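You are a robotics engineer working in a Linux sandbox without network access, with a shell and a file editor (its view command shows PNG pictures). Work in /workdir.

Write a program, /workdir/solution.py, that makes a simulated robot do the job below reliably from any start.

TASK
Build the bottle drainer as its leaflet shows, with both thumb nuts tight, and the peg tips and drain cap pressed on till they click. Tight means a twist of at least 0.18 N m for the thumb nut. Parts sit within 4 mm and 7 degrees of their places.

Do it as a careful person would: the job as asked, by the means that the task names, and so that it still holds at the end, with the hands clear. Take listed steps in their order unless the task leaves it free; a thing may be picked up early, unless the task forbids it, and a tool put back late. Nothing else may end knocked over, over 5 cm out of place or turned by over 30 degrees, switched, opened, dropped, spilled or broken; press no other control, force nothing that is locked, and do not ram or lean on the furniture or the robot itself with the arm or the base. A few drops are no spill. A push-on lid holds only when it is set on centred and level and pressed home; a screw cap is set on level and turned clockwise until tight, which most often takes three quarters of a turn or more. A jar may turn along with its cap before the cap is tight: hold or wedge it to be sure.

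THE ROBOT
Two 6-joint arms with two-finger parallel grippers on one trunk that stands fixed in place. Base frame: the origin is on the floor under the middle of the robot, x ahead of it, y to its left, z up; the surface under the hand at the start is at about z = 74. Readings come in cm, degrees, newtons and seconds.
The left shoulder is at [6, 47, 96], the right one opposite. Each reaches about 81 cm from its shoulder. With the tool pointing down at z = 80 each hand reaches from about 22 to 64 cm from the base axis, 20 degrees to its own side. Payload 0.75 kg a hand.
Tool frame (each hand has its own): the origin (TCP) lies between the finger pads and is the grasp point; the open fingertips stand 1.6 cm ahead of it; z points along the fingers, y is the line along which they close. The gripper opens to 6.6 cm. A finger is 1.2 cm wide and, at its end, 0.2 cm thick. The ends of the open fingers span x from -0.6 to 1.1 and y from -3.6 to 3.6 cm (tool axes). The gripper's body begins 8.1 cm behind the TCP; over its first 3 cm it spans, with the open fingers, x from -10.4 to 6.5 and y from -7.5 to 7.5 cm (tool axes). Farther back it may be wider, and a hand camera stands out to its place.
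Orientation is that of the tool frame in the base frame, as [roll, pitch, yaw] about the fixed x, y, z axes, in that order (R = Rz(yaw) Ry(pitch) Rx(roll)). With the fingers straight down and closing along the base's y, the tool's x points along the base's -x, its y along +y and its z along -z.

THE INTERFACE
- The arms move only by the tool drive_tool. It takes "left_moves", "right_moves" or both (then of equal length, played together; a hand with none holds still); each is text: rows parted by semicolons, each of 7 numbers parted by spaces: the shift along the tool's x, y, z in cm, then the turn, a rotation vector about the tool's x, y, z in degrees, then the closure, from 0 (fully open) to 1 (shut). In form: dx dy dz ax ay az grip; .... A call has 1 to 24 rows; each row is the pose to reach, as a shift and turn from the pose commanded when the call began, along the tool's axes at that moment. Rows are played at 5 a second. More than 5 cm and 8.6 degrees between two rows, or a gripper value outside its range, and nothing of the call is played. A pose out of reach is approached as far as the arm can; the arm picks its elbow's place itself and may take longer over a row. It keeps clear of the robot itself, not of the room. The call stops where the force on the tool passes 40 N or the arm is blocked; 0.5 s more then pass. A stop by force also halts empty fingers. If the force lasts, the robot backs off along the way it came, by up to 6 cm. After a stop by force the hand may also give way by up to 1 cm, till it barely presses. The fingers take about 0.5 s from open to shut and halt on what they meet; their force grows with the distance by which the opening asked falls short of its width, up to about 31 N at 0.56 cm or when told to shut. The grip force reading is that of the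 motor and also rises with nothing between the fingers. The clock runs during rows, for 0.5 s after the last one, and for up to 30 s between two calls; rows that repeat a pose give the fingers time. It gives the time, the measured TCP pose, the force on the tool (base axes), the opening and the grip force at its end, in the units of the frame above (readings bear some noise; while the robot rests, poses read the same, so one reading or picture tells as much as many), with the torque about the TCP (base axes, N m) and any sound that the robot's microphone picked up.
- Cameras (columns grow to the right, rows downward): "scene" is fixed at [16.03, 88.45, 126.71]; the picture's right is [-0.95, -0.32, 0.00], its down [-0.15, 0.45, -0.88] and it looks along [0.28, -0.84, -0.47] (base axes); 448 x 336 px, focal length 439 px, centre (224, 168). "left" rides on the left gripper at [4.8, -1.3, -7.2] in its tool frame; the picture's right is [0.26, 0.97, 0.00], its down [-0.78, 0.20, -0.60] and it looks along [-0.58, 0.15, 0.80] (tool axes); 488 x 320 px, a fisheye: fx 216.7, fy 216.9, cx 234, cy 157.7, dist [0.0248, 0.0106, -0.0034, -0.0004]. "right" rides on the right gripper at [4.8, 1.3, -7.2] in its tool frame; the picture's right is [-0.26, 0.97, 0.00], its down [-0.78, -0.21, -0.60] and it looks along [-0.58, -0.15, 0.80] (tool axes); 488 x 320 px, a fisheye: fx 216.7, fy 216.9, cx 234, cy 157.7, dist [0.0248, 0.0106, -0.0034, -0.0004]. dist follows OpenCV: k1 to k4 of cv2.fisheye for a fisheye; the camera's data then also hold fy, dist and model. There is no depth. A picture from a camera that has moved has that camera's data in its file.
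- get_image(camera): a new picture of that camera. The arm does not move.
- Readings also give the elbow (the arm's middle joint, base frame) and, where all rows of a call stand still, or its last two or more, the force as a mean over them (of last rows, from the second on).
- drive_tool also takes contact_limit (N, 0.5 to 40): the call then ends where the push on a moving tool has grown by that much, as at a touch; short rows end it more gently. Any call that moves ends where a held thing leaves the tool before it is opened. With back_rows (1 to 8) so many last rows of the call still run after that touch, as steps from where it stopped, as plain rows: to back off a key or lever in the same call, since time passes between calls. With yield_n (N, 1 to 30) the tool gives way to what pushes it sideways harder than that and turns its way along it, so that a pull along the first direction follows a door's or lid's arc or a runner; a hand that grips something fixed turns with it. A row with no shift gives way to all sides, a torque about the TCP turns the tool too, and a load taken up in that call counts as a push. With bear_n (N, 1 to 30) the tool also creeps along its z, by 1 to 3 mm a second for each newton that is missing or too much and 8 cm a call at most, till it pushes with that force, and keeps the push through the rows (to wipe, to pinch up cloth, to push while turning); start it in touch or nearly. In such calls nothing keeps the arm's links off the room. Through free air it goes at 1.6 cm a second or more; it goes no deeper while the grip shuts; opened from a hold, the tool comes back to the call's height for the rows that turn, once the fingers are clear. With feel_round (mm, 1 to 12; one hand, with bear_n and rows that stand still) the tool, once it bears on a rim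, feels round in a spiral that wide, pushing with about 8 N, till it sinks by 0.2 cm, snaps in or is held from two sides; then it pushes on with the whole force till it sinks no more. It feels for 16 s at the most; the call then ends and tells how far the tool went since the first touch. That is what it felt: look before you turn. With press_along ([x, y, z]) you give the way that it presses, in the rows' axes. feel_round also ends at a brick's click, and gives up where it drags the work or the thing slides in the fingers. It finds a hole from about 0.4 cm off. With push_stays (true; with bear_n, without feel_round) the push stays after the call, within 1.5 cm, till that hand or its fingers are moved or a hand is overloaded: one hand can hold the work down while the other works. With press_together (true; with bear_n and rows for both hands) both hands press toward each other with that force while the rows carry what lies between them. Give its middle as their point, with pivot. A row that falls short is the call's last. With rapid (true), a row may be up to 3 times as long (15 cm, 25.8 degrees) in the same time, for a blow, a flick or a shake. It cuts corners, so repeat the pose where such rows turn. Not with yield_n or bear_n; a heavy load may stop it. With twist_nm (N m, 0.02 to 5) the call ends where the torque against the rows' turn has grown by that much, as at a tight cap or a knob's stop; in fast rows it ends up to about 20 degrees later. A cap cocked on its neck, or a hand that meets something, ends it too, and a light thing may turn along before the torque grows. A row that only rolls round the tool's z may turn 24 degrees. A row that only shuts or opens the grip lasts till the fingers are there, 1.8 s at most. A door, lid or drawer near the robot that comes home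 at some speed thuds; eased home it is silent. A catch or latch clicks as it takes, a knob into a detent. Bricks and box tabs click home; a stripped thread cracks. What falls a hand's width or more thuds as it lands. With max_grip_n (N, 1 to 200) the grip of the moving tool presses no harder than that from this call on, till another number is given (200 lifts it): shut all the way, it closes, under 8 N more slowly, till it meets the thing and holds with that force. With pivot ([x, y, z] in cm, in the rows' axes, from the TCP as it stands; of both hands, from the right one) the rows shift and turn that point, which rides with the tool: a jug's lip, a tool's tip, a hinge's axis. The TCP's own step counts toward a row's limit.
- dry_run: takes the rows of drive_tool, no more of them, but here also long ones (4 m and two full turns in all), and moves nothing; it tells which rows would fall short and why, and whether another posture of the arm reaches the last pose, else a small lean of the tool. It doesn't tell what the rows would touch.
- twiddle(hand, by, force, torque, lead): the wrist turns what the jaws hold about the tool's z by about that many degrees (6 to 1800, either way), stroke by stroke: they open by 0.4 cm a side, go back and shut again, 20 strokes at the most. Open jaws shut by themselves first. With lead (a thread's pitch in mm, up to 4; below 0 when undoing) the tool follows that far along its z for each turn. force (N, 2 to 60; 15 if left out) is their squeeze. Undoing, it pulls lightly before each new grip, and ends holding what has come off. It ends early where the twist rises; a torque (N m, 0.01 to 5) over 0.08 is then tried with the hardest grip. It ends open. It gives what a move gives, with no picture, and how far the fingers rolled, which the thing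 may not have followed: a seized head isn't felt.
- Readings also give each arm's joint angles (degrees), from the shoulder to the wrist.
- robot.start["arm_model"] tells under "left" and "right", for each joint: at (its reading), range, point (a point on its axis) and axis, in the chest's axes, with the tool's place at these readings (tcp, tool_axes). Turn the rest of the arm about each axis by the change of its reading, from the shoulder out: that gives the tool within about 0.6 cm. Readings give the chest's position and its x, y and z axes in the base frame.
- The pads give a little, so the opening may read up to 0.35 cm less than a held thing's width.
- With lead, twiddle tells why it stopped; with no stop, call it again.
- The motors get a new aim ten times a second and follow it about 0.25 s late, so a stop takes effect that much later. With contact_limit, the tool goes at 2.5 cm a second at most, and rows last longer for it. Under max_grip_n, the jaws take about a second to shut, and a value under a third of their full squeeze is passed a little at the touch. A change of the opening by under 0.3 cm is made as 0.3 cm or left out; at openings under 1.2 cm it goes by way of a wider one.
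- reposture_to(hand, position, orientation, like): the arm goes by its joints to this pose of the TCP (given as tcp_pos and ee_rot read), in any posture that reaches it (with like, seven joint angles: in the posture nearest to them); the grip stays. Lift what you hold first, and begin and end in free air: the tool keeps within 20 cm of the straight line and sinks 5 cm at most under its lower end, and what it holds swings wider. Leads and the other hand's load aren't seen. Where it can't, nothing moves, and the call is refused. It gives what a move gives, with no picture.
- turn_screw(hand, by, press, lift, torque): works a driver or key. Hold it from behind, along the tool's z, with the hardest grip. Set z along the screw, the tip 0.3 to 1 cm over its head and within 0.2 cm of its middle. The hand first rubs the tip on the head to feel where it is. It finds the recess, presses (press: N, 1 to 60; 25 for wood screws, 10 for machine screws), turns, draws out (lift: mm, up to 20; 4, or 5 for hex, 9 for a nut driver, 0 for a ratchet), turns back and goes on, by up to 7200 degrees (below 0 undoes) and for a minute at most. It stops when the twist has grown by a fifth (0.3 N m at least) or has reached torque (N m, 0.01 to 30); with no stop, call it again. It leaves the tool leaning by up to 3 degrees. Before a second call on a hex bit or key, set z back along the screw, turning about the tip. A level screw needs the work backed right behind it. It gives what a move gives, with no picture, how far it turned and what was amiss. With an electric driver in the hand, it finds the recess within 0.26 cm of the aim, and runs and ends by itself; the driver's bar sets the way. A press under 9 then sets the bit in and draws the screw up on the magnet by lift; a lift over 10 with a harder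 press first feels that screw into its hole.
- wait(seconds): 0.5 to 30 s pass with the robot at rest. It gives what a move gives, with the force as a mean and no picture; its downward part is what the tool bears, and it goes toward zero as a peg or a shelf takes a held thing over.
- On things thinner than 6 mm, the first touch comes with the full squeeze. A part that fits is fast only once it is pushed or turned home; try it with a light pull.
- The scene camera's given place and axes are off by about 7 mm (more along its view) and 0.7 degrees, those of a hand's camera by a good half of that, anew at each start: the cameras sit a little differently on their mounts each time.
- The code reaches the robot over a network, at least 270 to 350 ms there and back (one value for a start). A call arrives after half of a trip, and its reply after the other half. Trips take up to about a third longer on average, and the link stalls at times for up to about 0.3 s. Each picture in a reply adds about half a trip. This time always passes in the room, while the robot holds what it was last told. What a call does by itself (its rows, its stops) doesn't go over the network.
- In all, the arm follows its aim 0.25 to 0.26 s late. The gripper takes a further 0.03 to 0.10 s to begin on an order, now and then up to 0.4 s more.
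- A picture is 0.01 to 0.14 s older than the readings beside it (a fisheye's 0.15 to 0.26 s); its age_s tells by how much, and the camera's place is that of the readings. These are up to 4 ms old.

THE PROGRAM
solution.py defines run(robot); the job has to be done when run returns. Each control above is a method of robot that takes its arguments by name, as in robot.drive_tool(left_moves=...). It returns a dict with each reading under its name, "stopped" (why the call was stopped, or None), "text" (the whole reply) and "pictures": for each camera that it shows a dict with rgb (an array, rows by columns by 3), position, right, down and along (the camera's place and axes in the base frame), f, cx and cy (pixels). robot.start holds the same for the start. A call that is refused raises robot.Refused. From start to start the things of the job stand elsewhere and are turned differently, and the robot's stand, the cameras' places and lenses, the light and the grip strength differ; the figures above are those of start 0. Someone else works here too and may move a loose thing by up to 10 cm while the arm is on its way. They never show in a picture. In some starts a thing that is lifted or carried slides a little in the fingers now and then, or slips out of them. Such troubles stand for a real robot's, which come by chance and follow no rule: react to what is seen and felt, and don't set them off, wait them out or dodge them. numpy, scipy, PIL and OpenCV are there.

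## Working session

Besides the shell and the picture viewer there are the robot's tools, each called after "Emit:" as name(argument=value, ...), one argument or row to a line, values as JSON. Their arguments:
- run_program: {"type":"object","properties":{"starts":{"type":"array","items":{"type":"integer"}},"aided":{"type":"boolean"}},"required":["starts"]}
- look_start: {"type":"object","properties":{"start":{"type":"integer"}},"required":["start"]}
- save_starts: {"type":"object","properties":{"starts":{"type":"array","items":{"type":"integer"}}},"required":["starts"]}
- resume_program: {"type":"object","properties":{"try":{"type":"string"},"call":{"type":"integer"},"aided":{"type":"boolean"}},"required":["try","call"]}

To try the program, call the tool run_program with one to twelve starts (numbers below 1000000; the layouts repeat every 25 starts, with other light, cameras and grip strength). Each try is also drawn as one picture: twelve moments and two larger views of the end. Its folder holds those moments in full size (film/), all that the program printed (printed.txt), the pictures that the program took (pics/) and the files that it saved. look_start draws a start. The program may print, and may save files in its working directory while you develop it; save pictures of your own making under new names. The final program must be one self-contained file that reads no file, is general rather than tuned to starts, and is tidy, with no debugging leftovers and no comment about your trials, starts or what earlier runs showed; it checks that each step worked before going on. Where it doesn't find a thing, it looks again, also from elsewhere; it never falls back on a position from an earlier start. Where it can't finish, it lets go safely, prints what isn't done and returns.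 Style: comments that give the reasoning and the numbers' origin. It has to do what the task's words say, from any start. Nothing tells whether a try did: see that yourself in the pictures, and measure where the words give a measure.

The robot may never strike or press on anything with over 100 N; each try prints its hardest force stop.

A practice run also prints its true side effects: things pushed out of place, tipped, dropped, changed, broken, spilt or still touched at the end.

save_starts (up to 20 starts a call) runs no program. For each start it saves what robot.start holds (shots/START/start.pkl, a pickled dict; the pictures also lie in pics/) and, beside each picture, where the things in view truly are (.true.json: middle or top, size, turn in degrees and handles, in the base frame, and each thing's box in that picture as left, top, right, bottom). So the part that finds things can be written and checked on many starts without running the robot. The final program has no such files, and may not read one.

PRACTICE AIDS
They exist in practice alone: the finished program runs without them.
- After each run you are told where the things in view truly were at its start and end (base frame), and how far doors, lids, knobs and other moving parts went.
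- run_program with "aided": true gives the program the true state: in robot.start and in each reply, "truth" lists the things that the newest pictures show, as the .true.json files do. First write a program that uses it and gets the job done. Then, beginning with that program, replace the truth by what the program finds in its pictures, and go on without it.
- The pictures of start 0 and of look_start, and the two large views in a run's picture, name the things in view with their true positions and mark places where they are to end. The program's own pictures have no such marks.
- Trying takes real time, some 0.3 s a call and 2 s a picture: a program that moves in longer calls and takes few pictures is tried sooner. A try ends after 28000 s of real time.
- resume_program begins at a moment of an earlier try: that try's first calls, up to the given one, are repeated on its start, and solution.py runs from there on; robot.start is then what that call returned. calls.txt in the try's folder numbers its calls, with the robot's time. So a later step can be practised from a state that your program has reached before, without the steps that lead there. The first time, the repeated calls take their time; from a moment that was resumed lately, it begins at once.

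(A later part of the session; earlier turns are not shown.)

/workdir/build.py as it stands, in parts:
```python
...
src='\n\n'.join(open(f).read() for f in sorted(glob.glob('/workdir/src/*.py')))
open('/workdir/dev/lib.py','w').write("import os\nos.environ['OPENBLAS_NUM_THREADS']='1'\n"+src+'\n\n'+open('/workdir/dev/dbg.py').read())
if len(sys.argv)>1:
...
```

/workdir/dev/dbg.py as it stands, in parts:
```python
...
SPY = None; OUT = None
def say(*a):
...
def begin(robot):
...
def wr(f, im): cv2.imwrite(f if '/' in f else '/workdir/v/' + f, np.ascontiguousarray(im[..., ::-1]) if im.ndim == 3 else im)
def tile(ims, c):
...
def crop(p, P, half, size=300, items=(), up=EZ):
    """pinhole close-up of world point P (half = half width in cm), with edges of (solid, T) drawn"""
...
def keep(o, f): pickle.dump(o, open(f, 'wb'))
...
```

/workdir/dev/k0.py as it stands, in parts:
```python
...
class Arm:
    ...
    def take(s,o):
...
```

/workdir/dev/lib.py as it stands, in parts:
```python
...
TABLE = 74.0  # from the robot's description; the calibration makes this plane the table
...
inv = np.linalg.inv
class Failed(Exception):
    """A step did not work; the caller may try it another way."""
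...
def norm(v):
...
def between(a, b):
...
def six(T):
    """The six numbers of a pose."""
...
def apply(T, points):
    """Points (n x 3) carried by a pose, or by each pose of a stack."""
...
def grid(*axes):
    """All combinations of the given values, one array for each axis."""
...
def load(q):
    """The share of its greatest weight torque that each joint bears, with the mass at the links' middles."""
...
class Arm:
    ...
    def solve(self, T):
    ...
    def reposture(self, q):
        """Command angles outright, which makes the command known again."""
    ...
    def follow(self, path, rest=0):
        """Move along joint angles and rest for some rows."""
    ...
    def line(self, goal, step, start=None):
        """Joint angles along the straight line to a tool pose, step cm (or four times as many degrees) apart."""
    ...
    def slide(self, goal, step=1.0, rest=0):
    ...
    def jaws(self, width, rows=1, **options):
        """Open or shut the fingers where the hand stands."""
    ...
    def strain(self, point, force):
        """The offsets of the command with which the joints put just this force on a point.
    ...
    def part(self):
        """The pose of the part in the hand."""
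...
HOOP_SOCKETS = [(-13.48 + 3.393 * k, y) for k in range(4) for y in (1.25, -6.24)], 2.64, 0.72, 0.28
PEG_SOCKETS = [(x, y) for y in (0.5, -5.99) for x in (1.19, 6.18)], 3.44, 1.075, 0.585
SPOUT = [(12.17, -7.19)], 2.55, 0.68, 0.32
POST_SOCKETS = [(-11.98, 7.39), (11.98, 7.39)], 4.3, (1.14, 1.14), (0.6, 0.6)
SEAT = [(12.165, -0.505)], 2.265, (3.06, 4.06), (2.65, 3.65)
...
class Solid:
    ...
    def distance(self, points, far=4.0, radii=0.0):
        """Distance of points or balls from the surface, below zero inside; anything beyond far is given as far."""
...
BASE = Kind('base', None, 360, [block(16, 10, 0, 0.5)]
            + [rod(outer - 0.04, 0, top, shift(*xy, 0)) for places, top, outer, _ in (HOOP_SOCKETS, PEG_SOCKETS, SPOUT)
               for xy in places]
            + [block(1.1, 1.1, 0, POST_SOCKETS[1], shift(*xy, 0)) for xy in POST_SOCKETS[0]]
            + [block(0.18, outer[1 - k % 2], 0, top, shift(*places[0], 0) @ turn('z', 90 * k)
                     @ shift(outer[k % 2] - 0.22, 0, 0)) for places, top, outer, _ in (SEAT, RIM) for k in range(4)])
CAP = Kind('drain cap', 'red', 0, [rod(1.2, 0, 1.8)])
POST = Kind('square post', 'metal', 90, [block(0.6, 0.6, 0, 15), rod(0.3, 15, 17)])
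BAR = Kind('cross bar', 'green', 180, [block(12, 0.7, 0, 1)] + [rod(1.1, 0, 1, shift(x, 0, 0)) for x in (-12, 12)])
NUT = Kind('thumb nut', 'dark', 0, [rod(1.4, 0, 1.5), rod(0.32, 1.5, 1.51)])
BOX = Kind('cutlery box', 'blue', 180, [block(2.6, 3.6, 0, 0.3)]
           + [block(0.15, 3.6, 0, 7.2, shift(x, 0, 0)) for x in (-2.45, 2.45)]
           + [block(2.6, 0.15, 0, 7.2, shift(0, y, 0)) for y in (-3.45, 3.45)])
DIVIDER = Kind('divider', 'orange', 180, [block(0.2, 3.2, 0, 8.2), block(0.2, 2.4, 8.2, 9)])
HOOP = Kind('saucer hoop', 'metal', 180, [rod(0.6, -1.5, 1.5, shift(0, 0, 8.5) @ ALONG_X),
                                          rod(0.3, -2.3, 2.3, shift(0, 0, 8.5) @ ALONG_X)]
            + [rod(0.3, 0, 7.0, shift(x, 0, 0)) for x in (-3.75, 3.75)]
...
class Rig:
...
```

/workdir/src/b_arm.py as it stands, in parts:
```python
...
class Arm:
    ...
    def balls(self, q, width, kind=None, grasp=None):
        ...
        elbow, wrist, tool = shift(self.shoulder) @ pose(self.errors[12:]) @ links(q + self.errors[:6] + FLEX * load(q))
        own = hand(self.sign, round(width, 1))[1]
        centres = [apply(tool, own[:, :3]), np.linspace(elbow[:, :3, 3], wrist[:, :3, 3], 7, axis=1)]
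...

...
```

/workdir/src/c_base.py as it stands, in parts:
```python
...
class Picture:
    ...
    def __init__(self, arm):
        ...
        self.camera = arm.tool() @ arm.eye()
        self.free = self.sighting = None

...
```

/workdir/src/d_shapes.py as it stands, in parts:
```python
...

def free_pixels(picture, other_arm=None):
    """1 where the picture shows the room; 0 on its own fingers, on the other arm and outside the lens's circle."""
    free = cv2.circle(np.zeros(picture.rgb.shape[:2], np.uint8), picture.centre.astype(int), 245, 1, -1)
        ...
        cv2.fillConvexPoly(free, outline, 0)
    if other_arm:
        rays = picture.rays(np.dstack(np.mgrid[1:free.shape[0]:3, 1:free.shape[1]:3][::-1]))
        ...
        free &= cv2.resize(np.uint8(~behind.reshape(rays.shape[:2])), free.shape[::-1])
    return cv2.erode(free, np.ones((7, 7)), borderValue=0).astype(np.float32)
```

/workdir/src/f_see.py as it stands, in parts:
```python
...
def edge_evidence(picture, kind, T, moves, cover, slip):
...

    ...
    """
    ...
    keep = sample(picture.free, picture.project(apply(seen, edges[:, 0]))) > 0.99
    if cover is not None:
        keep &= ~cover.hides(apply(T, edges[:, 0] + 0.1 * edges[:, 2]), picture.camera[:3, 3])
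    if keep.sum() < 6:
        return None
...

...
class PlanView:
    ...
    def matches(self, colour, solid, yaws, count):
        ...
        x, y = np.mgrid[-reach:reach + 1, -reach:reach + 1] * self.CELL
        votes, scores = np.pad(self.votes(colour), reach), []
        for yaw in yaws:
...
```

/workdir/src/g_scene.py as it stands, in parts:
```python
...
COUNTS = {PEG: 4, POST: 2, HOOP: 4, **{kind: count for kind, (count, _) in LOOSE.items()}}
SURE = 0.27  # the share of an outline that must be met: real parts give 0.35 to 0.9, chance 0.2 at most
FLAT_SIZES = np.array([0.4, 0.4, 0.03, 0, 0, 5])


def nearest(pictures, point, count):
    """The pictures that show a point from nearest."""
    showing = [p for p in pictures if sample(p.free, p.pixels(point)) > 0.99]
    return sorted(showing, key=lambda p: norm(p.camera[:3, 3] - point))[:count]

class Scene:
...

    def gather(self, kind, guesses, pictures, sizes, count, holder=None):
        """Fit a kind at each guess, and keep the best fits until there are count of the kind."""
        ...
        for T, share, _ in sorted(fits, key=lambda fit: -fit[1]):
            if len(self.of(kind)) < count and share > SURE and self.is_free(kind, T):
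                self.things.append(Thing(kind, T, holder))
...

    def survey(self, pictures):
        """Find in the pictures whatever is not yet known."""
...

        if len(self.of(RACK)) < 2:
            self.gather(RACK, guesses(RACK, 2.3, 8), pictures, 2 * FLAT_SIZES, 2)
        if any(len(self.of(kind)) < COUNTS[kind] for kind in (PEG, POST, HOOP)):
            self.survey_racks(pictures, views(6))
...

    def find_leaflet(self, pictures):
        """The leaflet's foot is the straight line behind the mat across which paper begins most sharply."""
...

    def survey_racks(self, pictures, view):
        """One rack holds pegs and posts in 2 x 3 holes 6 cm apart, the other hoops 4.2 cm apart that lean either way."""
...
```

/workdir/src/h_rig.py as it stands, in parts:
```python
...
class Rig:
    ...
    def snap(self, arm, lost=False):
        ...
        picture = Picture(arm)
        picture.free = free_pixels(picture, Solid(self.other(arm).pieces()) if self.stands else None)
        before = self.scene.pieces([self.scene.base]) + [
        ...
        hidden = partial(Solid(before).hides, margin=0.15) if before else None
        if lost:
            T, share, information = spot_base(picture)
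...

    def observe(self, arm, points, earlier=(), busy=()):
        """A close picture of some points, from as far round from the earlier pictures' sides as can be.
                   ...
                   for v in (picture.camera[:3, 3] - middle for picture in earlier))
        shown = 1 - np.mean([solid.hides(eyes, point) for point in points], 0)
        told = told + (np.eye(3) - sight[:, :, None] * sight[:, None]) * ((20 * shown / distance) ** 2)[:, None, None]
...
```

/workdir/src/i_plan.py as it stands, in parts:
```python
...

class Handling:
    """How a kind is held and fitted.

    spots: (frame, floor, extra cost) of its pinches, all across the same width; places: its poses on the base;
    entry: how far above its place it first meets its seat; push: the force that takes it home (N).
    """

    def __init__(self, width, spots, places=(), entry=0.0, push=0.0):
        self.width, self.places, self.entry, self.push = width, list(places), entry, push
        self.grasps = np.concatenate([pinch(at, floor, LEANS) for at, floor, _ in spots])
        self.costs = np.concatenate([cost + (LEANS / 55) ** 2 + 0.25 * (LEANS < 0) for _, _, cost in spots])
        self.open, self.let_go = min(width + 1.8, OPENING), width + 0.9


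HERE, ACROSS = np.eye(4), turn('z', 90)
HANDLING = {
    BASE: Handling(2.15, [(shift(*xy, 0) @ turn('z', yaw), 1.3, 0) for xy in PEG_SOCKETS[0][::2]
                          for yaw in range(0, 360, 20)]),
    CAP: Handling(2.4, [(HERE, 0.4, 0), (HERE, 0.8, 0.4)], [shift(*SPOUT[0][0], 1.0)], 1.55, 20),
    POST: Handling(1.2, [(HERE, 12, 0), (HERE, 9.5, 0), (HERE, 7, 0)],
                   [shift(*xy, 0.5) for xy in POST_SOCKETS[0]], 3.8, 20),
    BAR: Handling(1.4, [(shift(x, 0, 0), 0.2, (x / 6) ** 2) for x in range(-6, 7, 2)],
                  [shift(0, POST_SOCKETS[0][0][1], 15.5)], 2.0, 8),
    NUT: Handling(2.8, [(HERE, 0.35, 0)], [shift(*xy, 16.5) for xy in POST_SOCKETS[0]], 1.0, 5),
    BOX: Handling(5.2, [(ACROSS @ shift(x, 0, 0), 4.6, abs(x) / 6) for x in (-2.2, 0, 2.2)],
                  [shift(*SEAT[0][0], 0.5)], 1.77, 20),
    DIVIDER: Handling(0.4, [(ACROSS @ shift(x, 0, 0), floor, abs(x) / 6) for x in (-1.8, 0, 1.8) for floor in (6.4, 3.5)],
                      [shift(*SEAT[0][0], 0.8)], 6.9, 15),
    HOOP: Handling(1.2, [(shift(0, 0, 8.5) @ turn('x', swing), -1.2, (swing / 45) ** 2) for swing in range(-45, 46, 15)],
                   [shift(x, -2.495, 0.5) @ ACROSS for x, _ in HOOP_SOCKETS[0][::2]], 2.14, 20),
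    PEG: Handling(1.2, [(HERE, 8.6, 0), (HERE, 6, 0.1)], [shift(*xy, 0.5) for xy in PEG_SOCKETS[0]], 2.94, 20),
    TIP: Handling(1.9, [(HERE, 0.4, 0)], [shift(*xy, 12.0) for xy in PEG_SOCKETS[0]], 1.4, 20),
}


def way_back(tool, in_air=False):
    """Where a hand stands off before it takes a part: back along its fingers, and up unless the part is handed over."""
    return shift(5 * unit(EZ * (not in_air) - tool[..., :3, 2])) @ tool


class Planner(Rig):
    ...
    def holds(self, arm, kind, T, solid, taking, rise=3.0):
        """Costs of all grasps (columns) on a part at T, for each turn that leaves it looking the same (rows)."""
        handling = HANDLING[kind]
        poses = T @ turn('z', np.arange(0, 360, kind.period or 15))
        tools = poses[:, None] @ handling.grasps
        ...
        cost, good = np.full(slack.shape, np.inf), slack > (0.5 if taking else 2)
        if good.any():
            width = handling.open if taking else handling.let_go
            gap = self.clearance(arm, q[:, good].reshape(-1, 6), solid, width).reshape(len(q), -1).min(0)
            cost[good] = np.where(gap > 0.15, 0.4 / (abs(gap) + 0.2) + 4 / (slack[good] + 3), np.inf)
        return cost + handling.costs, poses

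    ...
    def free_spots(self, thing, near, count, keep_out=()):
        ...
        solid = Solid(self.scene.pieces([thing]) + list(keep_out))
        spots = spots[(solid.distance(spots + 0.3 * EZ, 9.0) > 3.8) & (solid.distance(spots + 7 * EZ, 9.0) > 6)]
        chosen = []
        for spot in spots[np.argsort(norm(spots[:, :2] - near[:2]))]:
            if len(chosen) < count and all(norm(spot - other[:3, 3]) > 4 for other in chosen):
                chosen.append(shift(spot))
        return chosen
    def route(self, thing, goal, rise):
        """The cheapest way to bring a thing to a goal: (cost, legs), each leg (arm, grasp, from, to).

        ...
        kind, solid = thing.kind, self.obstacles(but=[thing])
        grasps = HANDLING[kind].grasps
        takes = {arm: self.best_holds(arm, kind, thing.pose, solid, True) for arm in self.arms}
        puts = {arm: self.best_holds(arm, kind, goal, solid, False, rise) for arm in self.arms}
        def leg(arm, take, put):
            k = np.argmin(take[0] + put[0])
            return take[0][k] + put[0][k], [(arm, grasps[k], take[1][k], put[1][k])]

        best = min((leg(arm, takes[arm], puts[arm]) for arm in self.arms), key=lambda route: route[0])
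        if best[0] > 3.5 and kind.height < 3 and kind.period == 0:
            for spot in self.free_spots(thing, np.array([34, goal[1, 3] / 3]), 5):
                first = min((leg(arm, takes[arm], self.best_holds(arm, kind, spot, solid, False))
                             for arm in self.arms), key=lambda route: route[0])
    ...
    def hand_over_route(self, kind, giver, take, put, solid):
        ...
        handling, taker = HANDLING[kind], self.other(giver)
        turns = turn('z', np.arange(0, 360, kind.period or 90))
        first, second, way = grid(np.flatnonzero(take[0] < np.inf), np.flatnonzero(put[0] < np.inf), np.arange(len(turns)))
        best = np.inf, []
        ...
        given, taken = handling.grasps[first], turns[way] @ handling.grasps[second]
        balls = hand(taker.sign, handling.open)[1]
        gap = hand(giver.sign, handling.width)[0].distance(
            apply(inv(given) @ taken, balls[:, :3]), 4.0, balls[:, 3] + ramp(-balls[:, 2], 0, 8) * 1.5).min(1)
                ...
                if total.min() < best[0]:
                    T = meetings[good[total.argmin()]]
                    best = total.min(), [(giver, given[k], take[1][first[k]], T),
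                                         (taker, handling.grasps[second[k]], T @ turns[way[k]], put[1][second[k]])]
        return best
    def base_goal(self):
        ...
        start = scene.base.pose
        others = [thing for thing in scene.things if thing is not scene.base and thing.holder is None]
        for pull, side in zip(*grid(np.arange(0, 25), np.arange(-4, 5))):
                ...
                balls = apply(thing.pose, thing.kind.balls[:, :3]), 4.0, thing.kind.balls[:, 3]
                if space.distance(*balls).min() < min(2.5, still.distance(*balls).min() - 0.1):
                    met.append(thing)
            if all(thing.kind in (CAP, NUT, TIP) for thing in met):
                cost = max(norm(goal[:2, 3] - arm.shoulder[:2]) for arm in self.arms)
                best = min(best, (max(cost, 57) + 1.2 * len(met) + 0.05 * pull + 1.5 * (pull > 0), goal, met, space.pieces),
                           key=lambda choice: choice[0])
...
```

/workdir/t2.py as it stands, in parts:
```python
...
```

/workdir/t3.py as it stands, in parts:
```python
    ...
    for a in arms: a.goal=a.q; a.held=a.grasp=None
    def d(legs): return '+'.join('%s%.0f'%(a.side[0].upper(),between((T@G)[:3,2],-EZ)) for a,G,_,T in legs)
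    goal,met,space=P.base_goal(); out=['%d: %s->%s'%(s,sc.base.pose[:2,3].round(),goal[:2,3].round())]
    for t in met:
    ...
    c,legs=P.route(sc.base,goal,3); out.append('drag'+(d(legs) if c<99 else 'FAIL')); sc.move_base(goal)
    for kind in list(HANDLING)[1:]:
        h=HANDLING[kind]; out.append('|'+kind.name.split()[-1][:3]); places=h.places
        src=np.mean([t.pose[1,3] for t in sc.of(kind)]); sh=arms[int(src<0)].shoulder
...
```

```bash
cd /workdir && python - <<'E'
s=open('src/f_see.py').read()
s=s.replace("np.pad(self.votes(colour), reach), []","np.pad(self.votes(colour), reach, 'edge'), []")
open('src/f_see.py','w').write(s)
s=open('src/g_scene.py').read()
s=s.replace("""            self.gather(RACK, guesses(RACK, 2.3, 8), pictures, 2 * FLAT_SIZES, 2)
""","""            # Wood on wood shows badly, but the four pegs stand out: their rack lies one of four ways under them.
            racks, pegs = guesses(RACK, 2.3, 5), np.array([T[:3, 3] for T in guesses(PEG, 6, 4)])
            if len(pegs) == 4:
                yaws = heading(pegs[0] - pegs.mean(0)) + np.arange(45, 360, 90)
                racks += list(flat(*pegs.mean(0)[:2], yaws) @ shift(0, 3, 0))
            self.gather(RACK, racks, pictures, 2 * FLAT_SIZES, 2)
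""")
s=s.replace("and share > SURE and","and share > sure(kind) and")
s=s.replace('''SURE = 0.27  # the share of an outline that must be met: real parts give 0.35 to 0.9, chance 0.2 at most
FLAT_SIZES = np.array([0.4, 0.4, 0.03, 0, 0, 5])
''','''FLAT_SIZES = np.array([0.4, 0.4, 0.03, 0, 0, 5])


def sure(kind):
    """The share of an outline that must be met. Chance gives up to 0.2, or 0.35 where no colour tells."""
    return 0.45 if kind.colour == 'metal' else 0.25
''')
open('src/g_scene.py','w').write(s)

s=open('src/i_plan.py').read()
a=s.index('class Handling');b=s.index('def way_back')
s=s[:a]+'''class Handling:
    """How a kind is held and fitted.

    spots: (frame, floor, width, extra cost) of its pinches; places: its poses on the base; entry: how far above
    its place it first meets its seat; push: the force that takes it home (N).
    """

    def __init__(self, spots, places=(), entry=0.0, push=0.0):
        self.places, self.entry, self.push = list(places), entry, push
        self.grasps = np.concatenate([pinch(at, floor, LEANS) for at, floor, _, _ in spots])
        self.widths = np.repeat([width for _, _, width, _ in spots], len(LEANS))
        self.costs = np.concatenate([cost + (LEANS / 55) ** 2 + 0.25 * (LEANS < 0) for *_, cost in spots])


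HERE, ACROSS = np.eye(4), turn('z', 90)
HANDLING = {
    BASE: Handling([(shift(*xy, 0) @ turn('z', yaw), 1.3, 2.15, 0) for xy in PEG_SOCKETS[0][::2]
                    for yaw in range(0, 360, 20)]),
    CAP: Handling([(HERE, 0.4, 2.4, 0), (HERE, 0.8, 2.4, 0.4)], [shift(*SPOUT[0][0], 1.0)], 1.55, 20),
    POST: Handling([(HERE, floor, 1.2, 0) for floor in (12.5, 10, 7.5)]
                   + [(turn('z', yaw), 15.2, 0.6, 0.5) for yaw in range(0, 90, 15)],
                   [shift(*xy, 0.5) for xy in POST_SOCKETS[0]], 3.8, 20),
    BAR: Handling([(shift(x, 0, 0), 0.2, 1.4, (x / 6) ** 2) for x in range(-6, 7, 2)],
                  [shift(0, POST_SOCKETS[0][0][1], 15.5)], 2.0, 8),
    NUT: Handling([(HERE, 0.35, 2.8, 0)], [shift(*xy, 16.5) for xy in POST_SOCKETS[0]], 1.0, 5),
    BOX: Handling([(ACROSS @ shift(x, 0, 0), 4.6, 5.2, abs(x) / 6) for x in (-2.2, 0, 2.2)],
                  [shift(*SEAT[0][0], 0.5)], 1.77, 20),
    DIVIDER: Handling([(ACROSS @ shift(x, 0, 0), floor, 0.4, abs(x) / 6) for x in (-1.8, 0, 1.8) for floor in (6.4, 3.5)],
                      [shift(*SEAT[0][0], 0.8)], 6.9, 15),
    HOOP: Handling([(shift(0, 0, 8.5) @ turn('x', swing), -1.2, 1.2, (swing / 45) ** 2) for swing in range(-45, 46, 15)],
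                   [shift(x, -2.495, 0.5) @ ACROSS for x, _ in HOOP_SOCKETS[0][::2]], 2.14, 20),
    PEG: Handling([(HERE, 10, 1.2, 0.3), (HERE, 8.6, 1.2, 0), (HERE, 5.5, 1.2, 0.1)],
                  [shift(*xy, 0.5) for xy in PEG_SOCKETS[0]], 2.94, 20),
    TIP: Handling([(HERE, 0.4, 1.9, 0)], [shift(*xy, 12.0) for xy in PEG_SOCKETS[0]], 1.4, 20),
}
WIDE, AJAR = 1.8, 0.9  # how much wider than a part the fingers open to take it, and to let it go
Leg = namedtuple('Leg', 'arm grasp width start end')  # one arm carries a part from a pose to another


'''+s[b:]
s=s.replace('''        if good.any():
            width = handling.open if taking else handling.let_go
            gap = self.clearance(arm, q[:, good].reshape(-1, 6), solid, width).reshape(len(q), -1).min(0)
            cost[good] = np.where(gap > 0.15, 0.4 / (abs(gap) + 0.2) + 4 / (slack[good] + 3), np.inf)
''','''        for width in set(handling.widths[good.any(0)]):
            these = good & (handling.widths == width)
            gap = self.clearance(arm, q[:, these].reshape(-1, 6), solid, width + (WIDE if taking else AJAR))
            gap = gap.reshape(len(q), -1).min(0)
            cost[these] = np.where(gap > 0.15, 0.4 / (abs(gap) + 0.4) + 4 / (slack[these] + 3), np.inf)
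''')
s=s.replace("(cost, legs), each leg (arm, grasp, from, to).","(cost, legs).")
s=s.replace("        grasps = HANDLING[kind].grasps\n","        handling = HANDLING[kind]\n").replace("[(arm, grasps[k], take[1][k], put[1][k])]","[Leg(arm, handling.grasps[k], handling.widths[k], take[1][k], put[1][k])]")
s=s.replace("hand(taker.sign, handling.open)[1]","hand(taker.sign, width + WIDE)[1]").replace("hand(giver.sign, handling.width)[0]","hand(giver.sign, width)[0]").replace("handling.open","width + WIDE")
s=s.replace("        turns = turn('z', np.arange(0, 360, kind.period or 90))\n","        turns, width = turn('z', np.arange(0, 360, kind.period or 90)), handling.widths[0]\n")
s=s.replace('''[(giver, given[k], take[1][first[k]], T),
                                         (taker, handling.grasps[second[k]], T @ turns[way[k]], put[1][second[k]])]''','''[
                        Leg(giver, given[k], handling.widths[i], take[1][i], T),
                        Leg(taker, handling.grasps[j], handling.widths[j], T @ turns[way[k]], put[1][j])]''').replace("T = meetings[good[total.argmin()]]","T, i, j = meetings[good[total.argmin()]], first[k], second[k]")
s=s.replace("min(2.5, still","min(1.6, still").replace("(max(cost, 57) + 1.2 * len(met) + 0.05 * pull + 1.5 * (pull > 0),","(max(cost - 55, 0) ** 2 / 15 + len(met) + 0.05 * pull + 1.5 * (pull > 0),").replace("in (CAP, NUT, TIP) for thing in met","in (CAP, NUT, TIP, BOX) for thing in met")
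s=s.replace("and thing.holder is None]","and thing.holder is None and thing.place is None]")
s=s.replace("""        spots = spots[(solid.distance(spots + 0.3 * EZ, 9.0) > 3.8) & (solid.distance(spots + 7 * EZ, 9.0) > 6)]
""","""        room = 2.5 + thing.kind.solid.halves[0, :2].max()
        spots = spots[(solid.distance(spots + 0.3 * EZ, 9.0) > room) & (solid.distance(spots + 7 * EZ, 9.0) > room + 2)]
""").replace("chosen.append(shift(spot))","chosen.append(shift(spot) @ turn('z', heading(thing.pose[:3, 0])))")
open('src/i_plan.py','w').write(s)
s=open('src/a_geom.py').read(); s="from collections import namedtuple\n"+s; open('src/a_geom.py','w').write(s)
s=open('src/b_arm.py').read(); s=s.replace("own = hand(self.sign, round(width, 1))[1]","own = hand(self.sign, round(min(width, OPENING), 1))[1]"); open('src/b_arm.py','w').write(s)
s=open('t3.py').read()
s=s.replace("for a,G,_,T in legs)","+('s' if w==.6 else '') for a,G,w,_,T in legs)")
a=s.index("    goal,met");b=s.index("    for kind in list")
s=s[:a]+'''    out=['%d: %s'%(s,sc.base.pose[:2,3].round())]
    def drag():
        goal,met,space=P.base_goal(); out.append('>%s'%goal[:2,3].round())
        for t in met:
            c,legs=min((P.route(t,T,2) for T in P.free_spots(t,t.pose[:3,3],3,space)),key=lambda r:r[0],default=(999,0)); out.append('m'+t.kind.name[-3]+('' if c<99 else 'FAIL'))
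            if c<99: t.pose=legs[-1].end
        sc.move_base(goal); return goal
'''+s[b:].replace("        h=HANDLING[kind];","        if kind in (CAP,NUT): goal=drag()\n        h=HANDLING[kind];")
open('t3.py','w').write(s)
E
python build.py; python t2.py 0 > o0 & python t2.py 1 > o1; wait; cat o0 o1 | tr ';' '\n' | grep -v ' 24 '; python t3.py 0 > o0 & python t3.py 1 > o1; wait; cat o0 o1 | sed 's/\.//g'
```

```text
 8 20 [6.3 3.7] 0
 10 20 [7.  8.2] -4
 12 20 [5.2 7.5] -9
 
0: [50  7] >[42  5] mc mt mn |cap L8 |pos R45 R15 |bar L8 >[38  4] |nut L0 R8 |box L15 |div L8 |hoo L30 L17 L17 L8 |peg R38 R30 R23 R15 |tip L8 L8 L8 R30 7s
2: [58  8] >[50  7] mt mt mt |cap R8 |pos R53s+L45 R38 |bar L38 >[47  7] mn |nut FAIL R30 |box L45 |div L45 |hoo L8 L8 L15 L27 |peg R30 R23 R23 R15 |tip L23 L15 L15 R23 14s
4: [59  6] >[50  3] mt mn mn |cap R8 |pos R53s+L45 R30 |bar L45 >[48  3] |nut R8+L45 R23 |box L45+R30 |div L45+R23 |hoo L8 L8 L8 L17 |peg R23 R15 R15 R15 |tip R15 L23 L15 L8 13s
6: [49 14] >[39 11] mt mn mn |cap R8 |pos L60s R23 |bar L8 >[39 11] |nut L23 L8 |box L15 |div L15 |hoo L8 L0 L0 L0 |peg R30 R23 R23 R15 |tip L8 R15 L15 L15 16s
1: [57  7] >[48  6] mt mn |cap R8 |pos R53s+L45 R30 |bar L38 >[43  6] mt mt |nut R8+L38 R23 |box L38 |div L23+R45 |hoo L15 L8 L8 L8 |peg R23 R15 R15 R15 |tip L8 R15 R15 R8 14s
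3: [63 -6] >[51 -7] mt mn mn |cap R8 |pos R53s R15 |bar L15+R53 >[47 -6] mt mn |nut R45 R15 |box L23+R45 |div L60+R8 |hoo L21 L17 L17 L47 |peg R8 R0 R0 R0 |tip R8 L38 L38 L30 7s
5: [58  5] >[46  3] mc mt mt mt mn |cap L23 |pos R53s+L45 R30 |bar L45 >[42  3] |nut FAIL R8 |box L38 |div L45 |hoo L8 L0 L0 L15 |peg R15 R8 R8 R15 |tip R8 L8 R8 L8 15s
7: [51  3] >[49  3] |cap R15 |pos R53s+L45 R23 |bar R45 >[43  1] |nut R53 R8 |box L30+R45 |div L53 |hoo L8 L0 L0 L0 |peg R15 R8 R15 R15 |tip L23 L15 L15 L8 9s
9: [48 -0] >[42  1] mt |cap R8 |pos R53s R8 |bar L30 >[42  1] |nut R53 R8 |box R60 |div L45+R23 |hoo L8 L0 L0 L0 |peg R15 R0 R8 R0 |tip R15 L15 L15 R30 6s
11: [52 13] >[38 11] mt mt mt mt mn |cap R8 |pos R53s+L45 R23 |bar L0 >[38 11] |nut L23 L30 |box L15 |div L8 |hoo L8 L0 L0 L0 |peg R30 R15 R15 R15 |tip L8 L8 L15 R23 21s
13: [52  8] >[43  5] mc mt mn |cap L15 |pos R68s R15 |bar L23 >[37  4] mt |nut L0 R8 |box L38 |div L45 |hoo L8 L0 L0 L0 |peg R8 R8 R0 R0 |tip R8 R8 L8 L8 25s
15: [49  4] >[42  2] mb mc |cap R8 |pos R60s R15 |bar L23 >[38  1] |nut R45 R38 |box L45+R30 |div L45+R30 |hoo L8 L0 L0 L0 |peg R8 R8 R0 R8 |tip R8 R8 R0 L8 19s
17: [53 13] >[45 12] mc mt mt |cap R8 |pos R53s+L45 R38s |bar L15 >[42 12] mn |nut L23 R30 |box L23 |div L8 |hoo L0 L0 L0 L0 |peg R38 R30 R23 R23 |tip L8 L8 R15 FAIL 16s
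19: [55 16] >[52 15] |cap R15 |pos L68 R53s |bar L30 >[43 12] mn |nut L15 R30 |box L15 |div L15 |hoo L8 L0 L0 L0 |peg R38 R23 R23 R15 |tip L8 L8 R15 FAIL 13s
21: [61 -8] >[49 -7] mb mc mt |cap R8 |pos R53s R15 |bar R30 >[47 -7] |nut R45 R8 |box L60+R0 |div L60+R8 |hoo L21 L17 L21 L37 |peg R8 R0 R8 R8 |tip R8 R8 L30 L38 7s
23: [54 -5] >[50 -4] |cap FAIL |pos R60s R15 |bar R45 >[43 -4] mn |nut R45 R8 |box L38+R30 |div L53+R15 |hoo L15 L8 L0 L30 |peg R8 R0 R0 R0 |tip R0 R8 L23 L38 19s
numpy/_core/fromnumeric.py:3860: RuntimeWarning: Mean of empty slice.
  return _methods._mean(a, axis=axis, dtype=dtype,
numpy/_core/_methods.py:144: RuntimeWarning: invalid value encountered in scalar divide
  ret = ret.dtype.type(ret / rcount)
Traceback (most recent call last):
  File "/workdir/t3.py", line 20, in <module>
    (c,legs),t=min(((P.route(t,goal@pl,h.entry+1),t) for t in sc.of(kind) if t.place is None),key=lambda r:r[0][0])
               ~~~^^^^^^^^^^^^^^^^^^^^^^^^^^^^^^^^^^^^^^^^^^^^^^^^^^^^^^^^^^^^^^^^^^^^^^^^^^^^^^^^^^^^^^^^^^^^^^^^^
ValueError: min() iterable argument is empty
```

```bash
cd /workdir && python - <<'E'
s=open('src/d_shapes.py').read()
a=s.index("    if other_arm:");b=s.index("    return cv2.erode(free")
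s=s[:a]+s[b:]
s=s.replace('''def free_pixels(picture, other_arm=None):
    """1 where the picture shows the room; 0 on its own fingers, on the other arm and outside the lens's circle."""''','''def free_pixels(picture):
    """1 where the picture shows the room, 0 on the camera's own fingers and outside the lens's circle."""''')
open('src/d_shapes.py','w').write(s)

s=open('src/g_scene.py').read()
a=s.index("    def gather(");b=s.index("    def survey(")
s=s[:a]+'''    def fits(self, kind, guesses, pictures, sizes):
        """Poses of a kind that the pictures bear out near the guesses, best first."""
        cover = Solid(self.pieces())

        def fit(T):
            return fit_thing(kind, T, nearest(pictures, apply(T, 0.7 * kind.height * EZ), 6), sizes, cover=cover)

        fits = sorted(map(fit, guesses), key=lambda fit: -fit[1])
        if kind in (RACK, BOX) and fits and fits[0][1] < 0.55:  # a rectangle also fits crosswise, with one corner right
            step = np.ptp(kind.solid.halves[0, :2])
            fits += map(fit, fits[0][0] @ shift(*grid((-step, step), (-step, step)), 0) @ turn('z', 90))
        return [T for T, share, _ in sorted(fits, key=lambda fit: -fit[1]) if share > sure(kind)]

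    def gather(self, kind, guesses, pictures, sizes, holder=None):
        """Take the best fits of a kind into the scene, until there are as many as the leaflet lists."""
        for T in self.fits(kind, guesses, pictures, sizes):
            if self.lacks(kind) and self.is_free(kind, T):
                self.things.append(Thing(kind, T, holder))

    def lacks(self, kind):
        return len(self.of(kind)) < COUNTS[kind]

'''+s[b:]
a=s.index("        if len(self.of(RACK)) < 2");b=s.index("    def find_leaflet(")
s=s[:a]+'''        if self.lacks(PEG) and len(pegs := np.array([T[:3, 3] for T in guesses(PEG, 6, 4)])) == 4:
            # Pegs and posts stand in 2 x 3 holes, 6 cm apart, so their rack lies one of four ways under the pegs.
            yaws = heading(pegs[0] - pegs.mean(0)) + np.arange(45, 360, 90)
            holes = shift(*grid((-6, 0, 6), (-3, 3))[::-1], 0.4)
            self.find_rack(flat(*pegs.mean(0)[:2], yaws) @ shift(0, 3, 0), pictures,
                           {PEG: (holes[:4], (0.2, 0.2, 0.03, 1.5, 1.5, 0)),
                            POST: (holes[4:], (0.15, 0.15, 0.03, 1.2, 1.2, 2))})
        if self.lacks(HOOP):  # the hoops stand 4.2 cm apart and lean either way
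            self.find_rack(guesses(RACK, 2.3, 6), pictures,
                           {HOOP: (shift(0, 4.2 * np.arange(-1.5, 2), 0.35), (0.15, 0.2, 0.03, 7, 0.5, 1))})
        for kind, (count, height) in LOOSE.items():
            if kind is DIVIDER and self.lacks(kind):  # it leans a little in a slotted stand, half a cm over the table
                self.gather(kind, [T @ shift(0, 0, 0.5) for T in guesses(kind, height, 2)], pictures,
                            FLAT_SIZES + (0, 0, 0, 0.5, 3, 0))
                for divider in self.of(kind):
                    divider.holder = Thing(STAND, flat(*divider.pose[:2, 3], heading(divider.pose[:3, 1]) - 90))
                    self.things.append(divider.holder)
            elif self.lacks(kind):  # seen from many sides, the open box looks filled
                filled = Solid([block(2.6, 3.6, 0, 7.2)]) if kind is BOX else None
                self.gather(kind, guesses(kind, height, count + (8 if kind is NUT else 2), filled), pictures,
                            FLAT_SIZES * (2 if kind is BOX else 1))

'''+s[b:s.index("    def survey_racks(")]+'''    def find_rack(self, guesses, pictures, contents):
        """Wood on wood shows badly, so a rack counts as found only with all that stands in it."""
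        known = self.things
        for T in self.fits(RACK, guesses, pictures, 2 * FLAT_SIZES):
            rack = Thing(RACK, T)
            self.things = known + [rack]
            for kind, (places, sizes) in contents.items():
                self.gather(kind, T @ places, pictures, sizes, rack)
            if not any(map(self.lacks, contents)):
                return
        self.things = known
'''
s=s.replace("return 0.45 if kind.colour == 'metal' else 0.25","return {'metal': 0.45, 'wood': 0.15}.get(kind.colour, 0.25)")
open('src/g_scene.py','w').write(s)

s=open('src/h_rig.py').read()
a=s.index("        picture.free = free_pixels");b=s.index("        if lost:")
s=s[:a]+'''        picture.free = free_pixels(picture)
        picture.other_arm = self.other(arm).pieces()
        held = [piece for each in self.arms if each.held for piece in each.held.kind.solid.at(each.part())]
        hidden = partial(Solid(self.scene.pieces([self.scene.base]) + held + picture.other_arm).hides, margin=0.15)
'''+s[b:]
open('src/h_rig.py','w').write(s)
s=open('src/f_see.py').read()
s=s.replace('''    if cover is not None:
        keep &= ~cover.hides(apply(T, edges[:, 0] + 0.1 * edges[:, 2]), picture.camera[:3, 3])
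''','''    for solid in (cover, picture.other_arm and Solid(picture.other_arm)):
        if solid:
            keep &= ~solid.hides(apply(T, edges[:, 0] + 0.1 * edges[:, 2]), picture.camera[:3, 3])
''')
open('src/f_see.py','w').write(s)
s=open('src/c_base.py').read().replace("self.free = self.sighting = None","self.free = self.other_arm = self.sighting = None"); open('src/c_base.py','w').write(s)
open('dev/dbg.py','a').write("Picture.other_arm = None\n")
E
cat > src/j_hands.py <<'E'
# ---------------------------------------------------------------- handling parts

class Lost(Failed):
    """A part is not where it was thought to be."""


IN_HAND = 0.3, 0.06, 0.3, 0.8, 4, 1.2  # how far a part may be off in the fingers, along and about the tool's axes


class Hands(Planner):
    """Takes, carries and lets go of parts."""

    def take(self, thing, leg, giver=None):
        """Look at a part from close by, then grip it where it is seen."""
        arm, kind = leg.arm, thing.kind
        tool = leg.start @ leg.grasp
        q = arm.solve(np.array([way_back(tool, giver), tool]))
        if not giver:
            self.make_room(arm, q, leg.width + WIDE)
        arm.jaws(leg.width + WIDE, rows=0)
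        self.travel(arm, q[0], rest=2)
        picture = self.snap(arm)
        T = self.scene.base.pose
        if kind is not BASE:
            sizes = (0.3, 0.3, 0.03, 0, 0, 3) if thing.holder is None else (0.15, 0.15, 0.03, 1.5, 1, 1)
            T, share, _ = fit_thing(kind, leg.start, [picture], IN_HAND if giver else sizes, giver and giver.tool(),
                                    Solid(self.scene.pieces([thing])))
            trace('take', kind, [picture], T, 'share', share, 'off', six(inv(leg.start) @ T))  # DEV
            if share < sure(kind):
                raise Lost('the %s is not where it was' % kind.name)
        arm.follow(arm.line(T @ leg.grasp, 0.6), rest=1)
        arm.jaws(0, rows=2)
        if abs(arm.width - leg.width + 0.1) > 0.3:
            raise Failed('the %s was not gripped' % kind.name)
        arm.grasp = inv(leg.grasp)

    def lift(self, thing, leg):
        arm = leg.arm
        arm.held, thing.pose, thing.holder = thing, None, None
        arm.slide(shift(3 * leg.start[:3, 2]) @ arm.tool(arm.goal), 0.5)

    def let_go(self, arm, in_air=False):
        """Open the fingers a little and draw the hand back."""
        arm.jaws(arm.width + 0.1 + AJAR, rows=2)
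        arm.held = None
        T = arm.tool(arm.goal)
        arm.slide(way_back(T, True) if in_air else shift(3 * EZ) @ T, 0.8)

    def hand_over(self, thing, first, second):
        giver = first.arm
        self.travel(giver, giver.solve(first.end @ first.grasp))
        self.take(thing, second, giver)
        second.arm.held = thing
        self.let_go(giver, in_air=True)

    def set_down(self, thing, leg):
        arm, tool = leg.arm, leg.end @ leg.grasp
        self.make_room(arm, [arm.solve(tool)], leg.width + AJAR)
        self.travel(arm, arm.solve(shift(1.5 * EZ) @ tool))
        arm.slide(shift(-0.05 * EZ) @ tool, 0.4, rest=1)
        self.let_go(arm)
        thing.pose = leg.end

    def fetch(self, thing, legs):
        """Follow a route until the part is in the hand of its last leg."""
        if not legs:
            raise Failed('no hand can take the %s there' % thing.kind.name)
        self.take(thing, legs[0])
        self.lift(thing, legs[0])
        if len(legs) == 2 and legs[0].end[2, 3] > TABLE + 1:
            self.hand_over(thing, *legs)
        elif len(legs) == 2:
            self.set_down(thing, legs[0])
            self.fetch(thing, legs[1:])
        return legs[-1]

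    def sight_in(self, arm, goal, entry):
        """Measure where the part in the hand truly is against the base, with both hands' cameras."""
        kind, other = arm.held.kind, self.other(arm)
        busy = arm.pieces(arm.solve(goal @ inv(arm.grasp)))
        pictures = [self.snap(arm)]
        feet = {BAR: ((-12, 0, 0), (12, 0, 0)), HOOP: ((-3.75, 0, 0), (3.75, 0, 0))}.get(kind, ((0, 0, 0),))
        points = np.concatenate([apply(shift(-depth * EZ) @ arm.part(), feet) for depth in (0.4, 0.8)])
        for _ in range(2):
            pictures.append(self.observe(other, points, pictures, busy, but=[arm.held]))
            self.settle(pictures)
            T, share, doubt = fit_thing(kind, arm.part(), pictures, IN_HAND, arm.tool(), Solid(self.scene.pieces()), 0.3)
            lever = (apply(arm.tool() @ NUDGES @ inv(arm.tool()) @ T, feet) - apply(T, feet))[..., :2] / 1e-3
            unsure = np.sqrt(np.einsum('ifk,ij,jfk->f', lever, doubt, lever).max())
            trace('sight', kind, pictures, T, 'share', share, 'unsure %.3f' % unsure, 'off', six(inv(arm.tool()) @ T @ inv(arm.grasp)), 'foot', T[:3, 3] - arm.part()[:3, 3])  # DEV
            if share > sure(kind) and unsure < 0.03:
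                break
        arm.grasp = inv(arm.tool()) @ T
E
python - <<'E'
s=open('/workdir/src/h_rig.py').read()
s=s.replace("def observe(self, arm, points, earlier=(), busy=()):","def observe(self, arm, points, earlier=(), busy=(), but=()):").replace("np.mean([solid.hides(eyes, point)","np.mean([self.obstacles(arm, but).hides(eyes, point)")
open('/workdir/src/h_rig.py','w').write(s)
s=open('/workdir/src/i_plan.py').read()
s=s.replace("""                           key=lambda route: route[0])
        return best

    def hand_over""","""                           key=lambda route: route[0])
        return best if best[0] < np.inf else (np.inf, [])

    def hand_over""")
open('/workdir/src/i_plan.py','w').write(s)
E
cat >> dev/dbg.py <<'E'
TR = [0]
def trace(tag, kind, pictures, T, *a):
    TR[0] += 1; say('#%d' % TR[0], tag, kind.name, 'base', [int(100 * getattr(p, 'share', 0)) for p in pictures], *a)
    if OUT is not None:
        os.makedirs('tr', exist_ok=True); keep((tag, kind, pictures, T), 'tr/%d.pkl' % TR[0])
def show_trace(run, ns, size=240, cols=6, f='a.png', draw=True):
    ims = []
    for n in ns:
        r, n = n if isinstance(n, tuple) else (run, n)
        tag, kind, pics, T = pickle.load(open(f'/workdir/runs/{r}/tr/{n}.pkl', 'rb'))
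        for p in pics:
            im = crop(p, apply(T, kind.height * .3 * EZ), 15 if kind is BAR else kind.height * .6 + 2.5, size, [(kind.solid, T)] if draw else [])
            cv2.putText(im, f'{n} {tag} {p.arm.side[0]}', (3, 14), 0, .45, (255, 255, 0), 1); ims.append(im)
    wr(f, tile(ims, cols))
def resume(cls, robot, s):
    job = cls(robot); old, S, st, job.scene = pickle.load(open(f'/workdir/v/survey{s}.pkl', 'rb')); job.stands = st[:1]
    for a, o in zip(job.arms, old): a.errors = o.errors; a.reposture(job.home(a))
    job.sightings = [(job.arms[x[0].side == 'right'],) + tuple(x[1:]) for x in S]
    return job
def true_rel(name, P, base):
    """truth of the thing of that name nearest to P, against the true base"""
    b = [t for t in SPY.truth or [] if t['name'] == 'drainer base']; c = [t for t in SPY.truth or [] if name in t['name']]
    if not b or not c: return None
    t = min(c, key=lambda t: norm(np.array(t['centre']) - P)); return base[:3, :3].T @ (np.array(t['centre']) - b[0]['centre'] + (0, 0, 2.2)), t['yaw'] - b[0]['yaw'], t['tilt'], t['foot_top_z']
E
cat > dev/e4.py <<'E'
import traceback
def d(legs): return '+'.join('%s%.0f'%(a.side[0].upper(),between((T@G)[:3,2],-EZ))+('s' if w==.6 else '') for a,G,w,_,T in legs)
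def insert(J,thing,leg,mode):
    arm,kind=leg.arm,thing.kind; h=HANDLING[kind]; sc=J.scene; place=inv(sc.base.pose)@leg.end
    def tool(z): return shift(z*EZ)@sc.base.pose@place@inv(arm.grasp)
    J.make_room(arm,arm.solve(np.array([tool(0),tool(h.entry+1)])),leg.width+AJAR,kind,arm.grasp)
    J.travel(arm,arm.solve(tool(h.entry+2))); arm.slide(tool(h.entry+1),.4,rest=2)
    J.sight_in(arm,leg.end,h.entry); say('est',apply(inv(sc.base.pose)@arm.part(),kind.height/2*EZ),'true',true_rel(kind.name,arm.part()[:3,3],sc.base.pose))
    def log(tag): say('   ',tag,six(inv(sc.base.pose@place)@arm.part()),'F',arm.force,'w',arm.width)
    arm.slide(tool(h.entry+.5),.2); arm.slide(tool(h.entry+.15),.15,rest=1); log('over')
    if mode=='feel':
        along=arm.tool()[2,:3]*-1
        arm.read(arm.robot.drive_tool(**{arm.side+'_moves':'; '.join(['0 0 0 0 0 0 1']*5)},bear_n=max(h.push,8),feel_round=3,press_along=along.tolist())); log('felt'); arm.aim=None; arm.goal=arm.q
        arm.jaws(0); log('relaxed')
    else:
        arm.slide(tool(h.entry-.5),.15,rest=1); log('in .5')
        if apply(inv(sc.base.pose@place),arm.part()[:3,3])[2]<h.entry-.25:
            arm.slide(tool(.6),.3,rest=1); log('at .6'); arm.slide(tool(0),.2,rest=1); log('at 0')
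            for f in range(6,h.push+11,6):
                z=apply(inv(sc.base.pose@place),arm.part()[:3,3])[2]
                arm.follow([arm.solve(tool(z))+arm.strain(arm.part()[:3,3],-f*EZ)],rest=2); log('push %d'%f)
        z=apply(inv(sc.base.pose@place),arm.part()[:3,3])[2]; arm.follow([arm.solve(tool(z+.1))],rest=1); log('relaxed')
    J.let_go(arm); thing.place=place; J.base_touched(); sc.move_base(sc.base.pose)
    arm.follow([arm.goal],rest=1); pics=[J.snap(arm),J.snap(J.other(arm))]; J.settle(pics)
    T,share,_=fit_thing(kind,thing.pose,pics,(.1,.1,.8,1,1,1),cover=Solid(sc.pieces([thing])),slip=.3)
    trace('done',kind,pics,T,'share',share,six(inv(thing.pose)@T),'moved',J.stands[-1]-J.stands[-2],'true',true_rel(kind.name,thing.middle(),sc.base.pose))
def run(robot):
    robot,start=begin(robot); t0=time.time(); J=resume(Hands,robot,start); sc=J.scene
    try:
        for kind in {6:[CAP,BOX,DIVIDER,HOOP,PEG,TIP,POST],9:[CAP,POST,POST,BAR,PEG,TIP],11:[CAP,BOX,DIVIDER,HOOP,PEG,TIP,POST]}[start]:
            h=HANDLING[kind]; pl=h.places[len([t for t in sc.of(kind) if t.place is not None])]
            (c,legs),t=min(((J.route(t,sc.base.pose@pl,h.entry+2),t) for t in sc.of(kind) if t.place is None),key=lambda r:r[0][0])
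            say('=====',kind.name,d(legs),c); leg=J.fetch(t,legs); say('w',leg.arm.width); insert(J,t,leg,'feel' if start==11 else 'pos')
    except Exception: say(traceback.format_exc()[-700:])
    print('T %.0f cpu %.0f'%(time.time()-t0,time.process_time()))
E
python build.py e4;  python t2.py 0 > o0 & python t2.py 1 > o1; wait; cat o0 o1 | tr ';' '\n' | grep -v ' 24 '
```

```text
 
```

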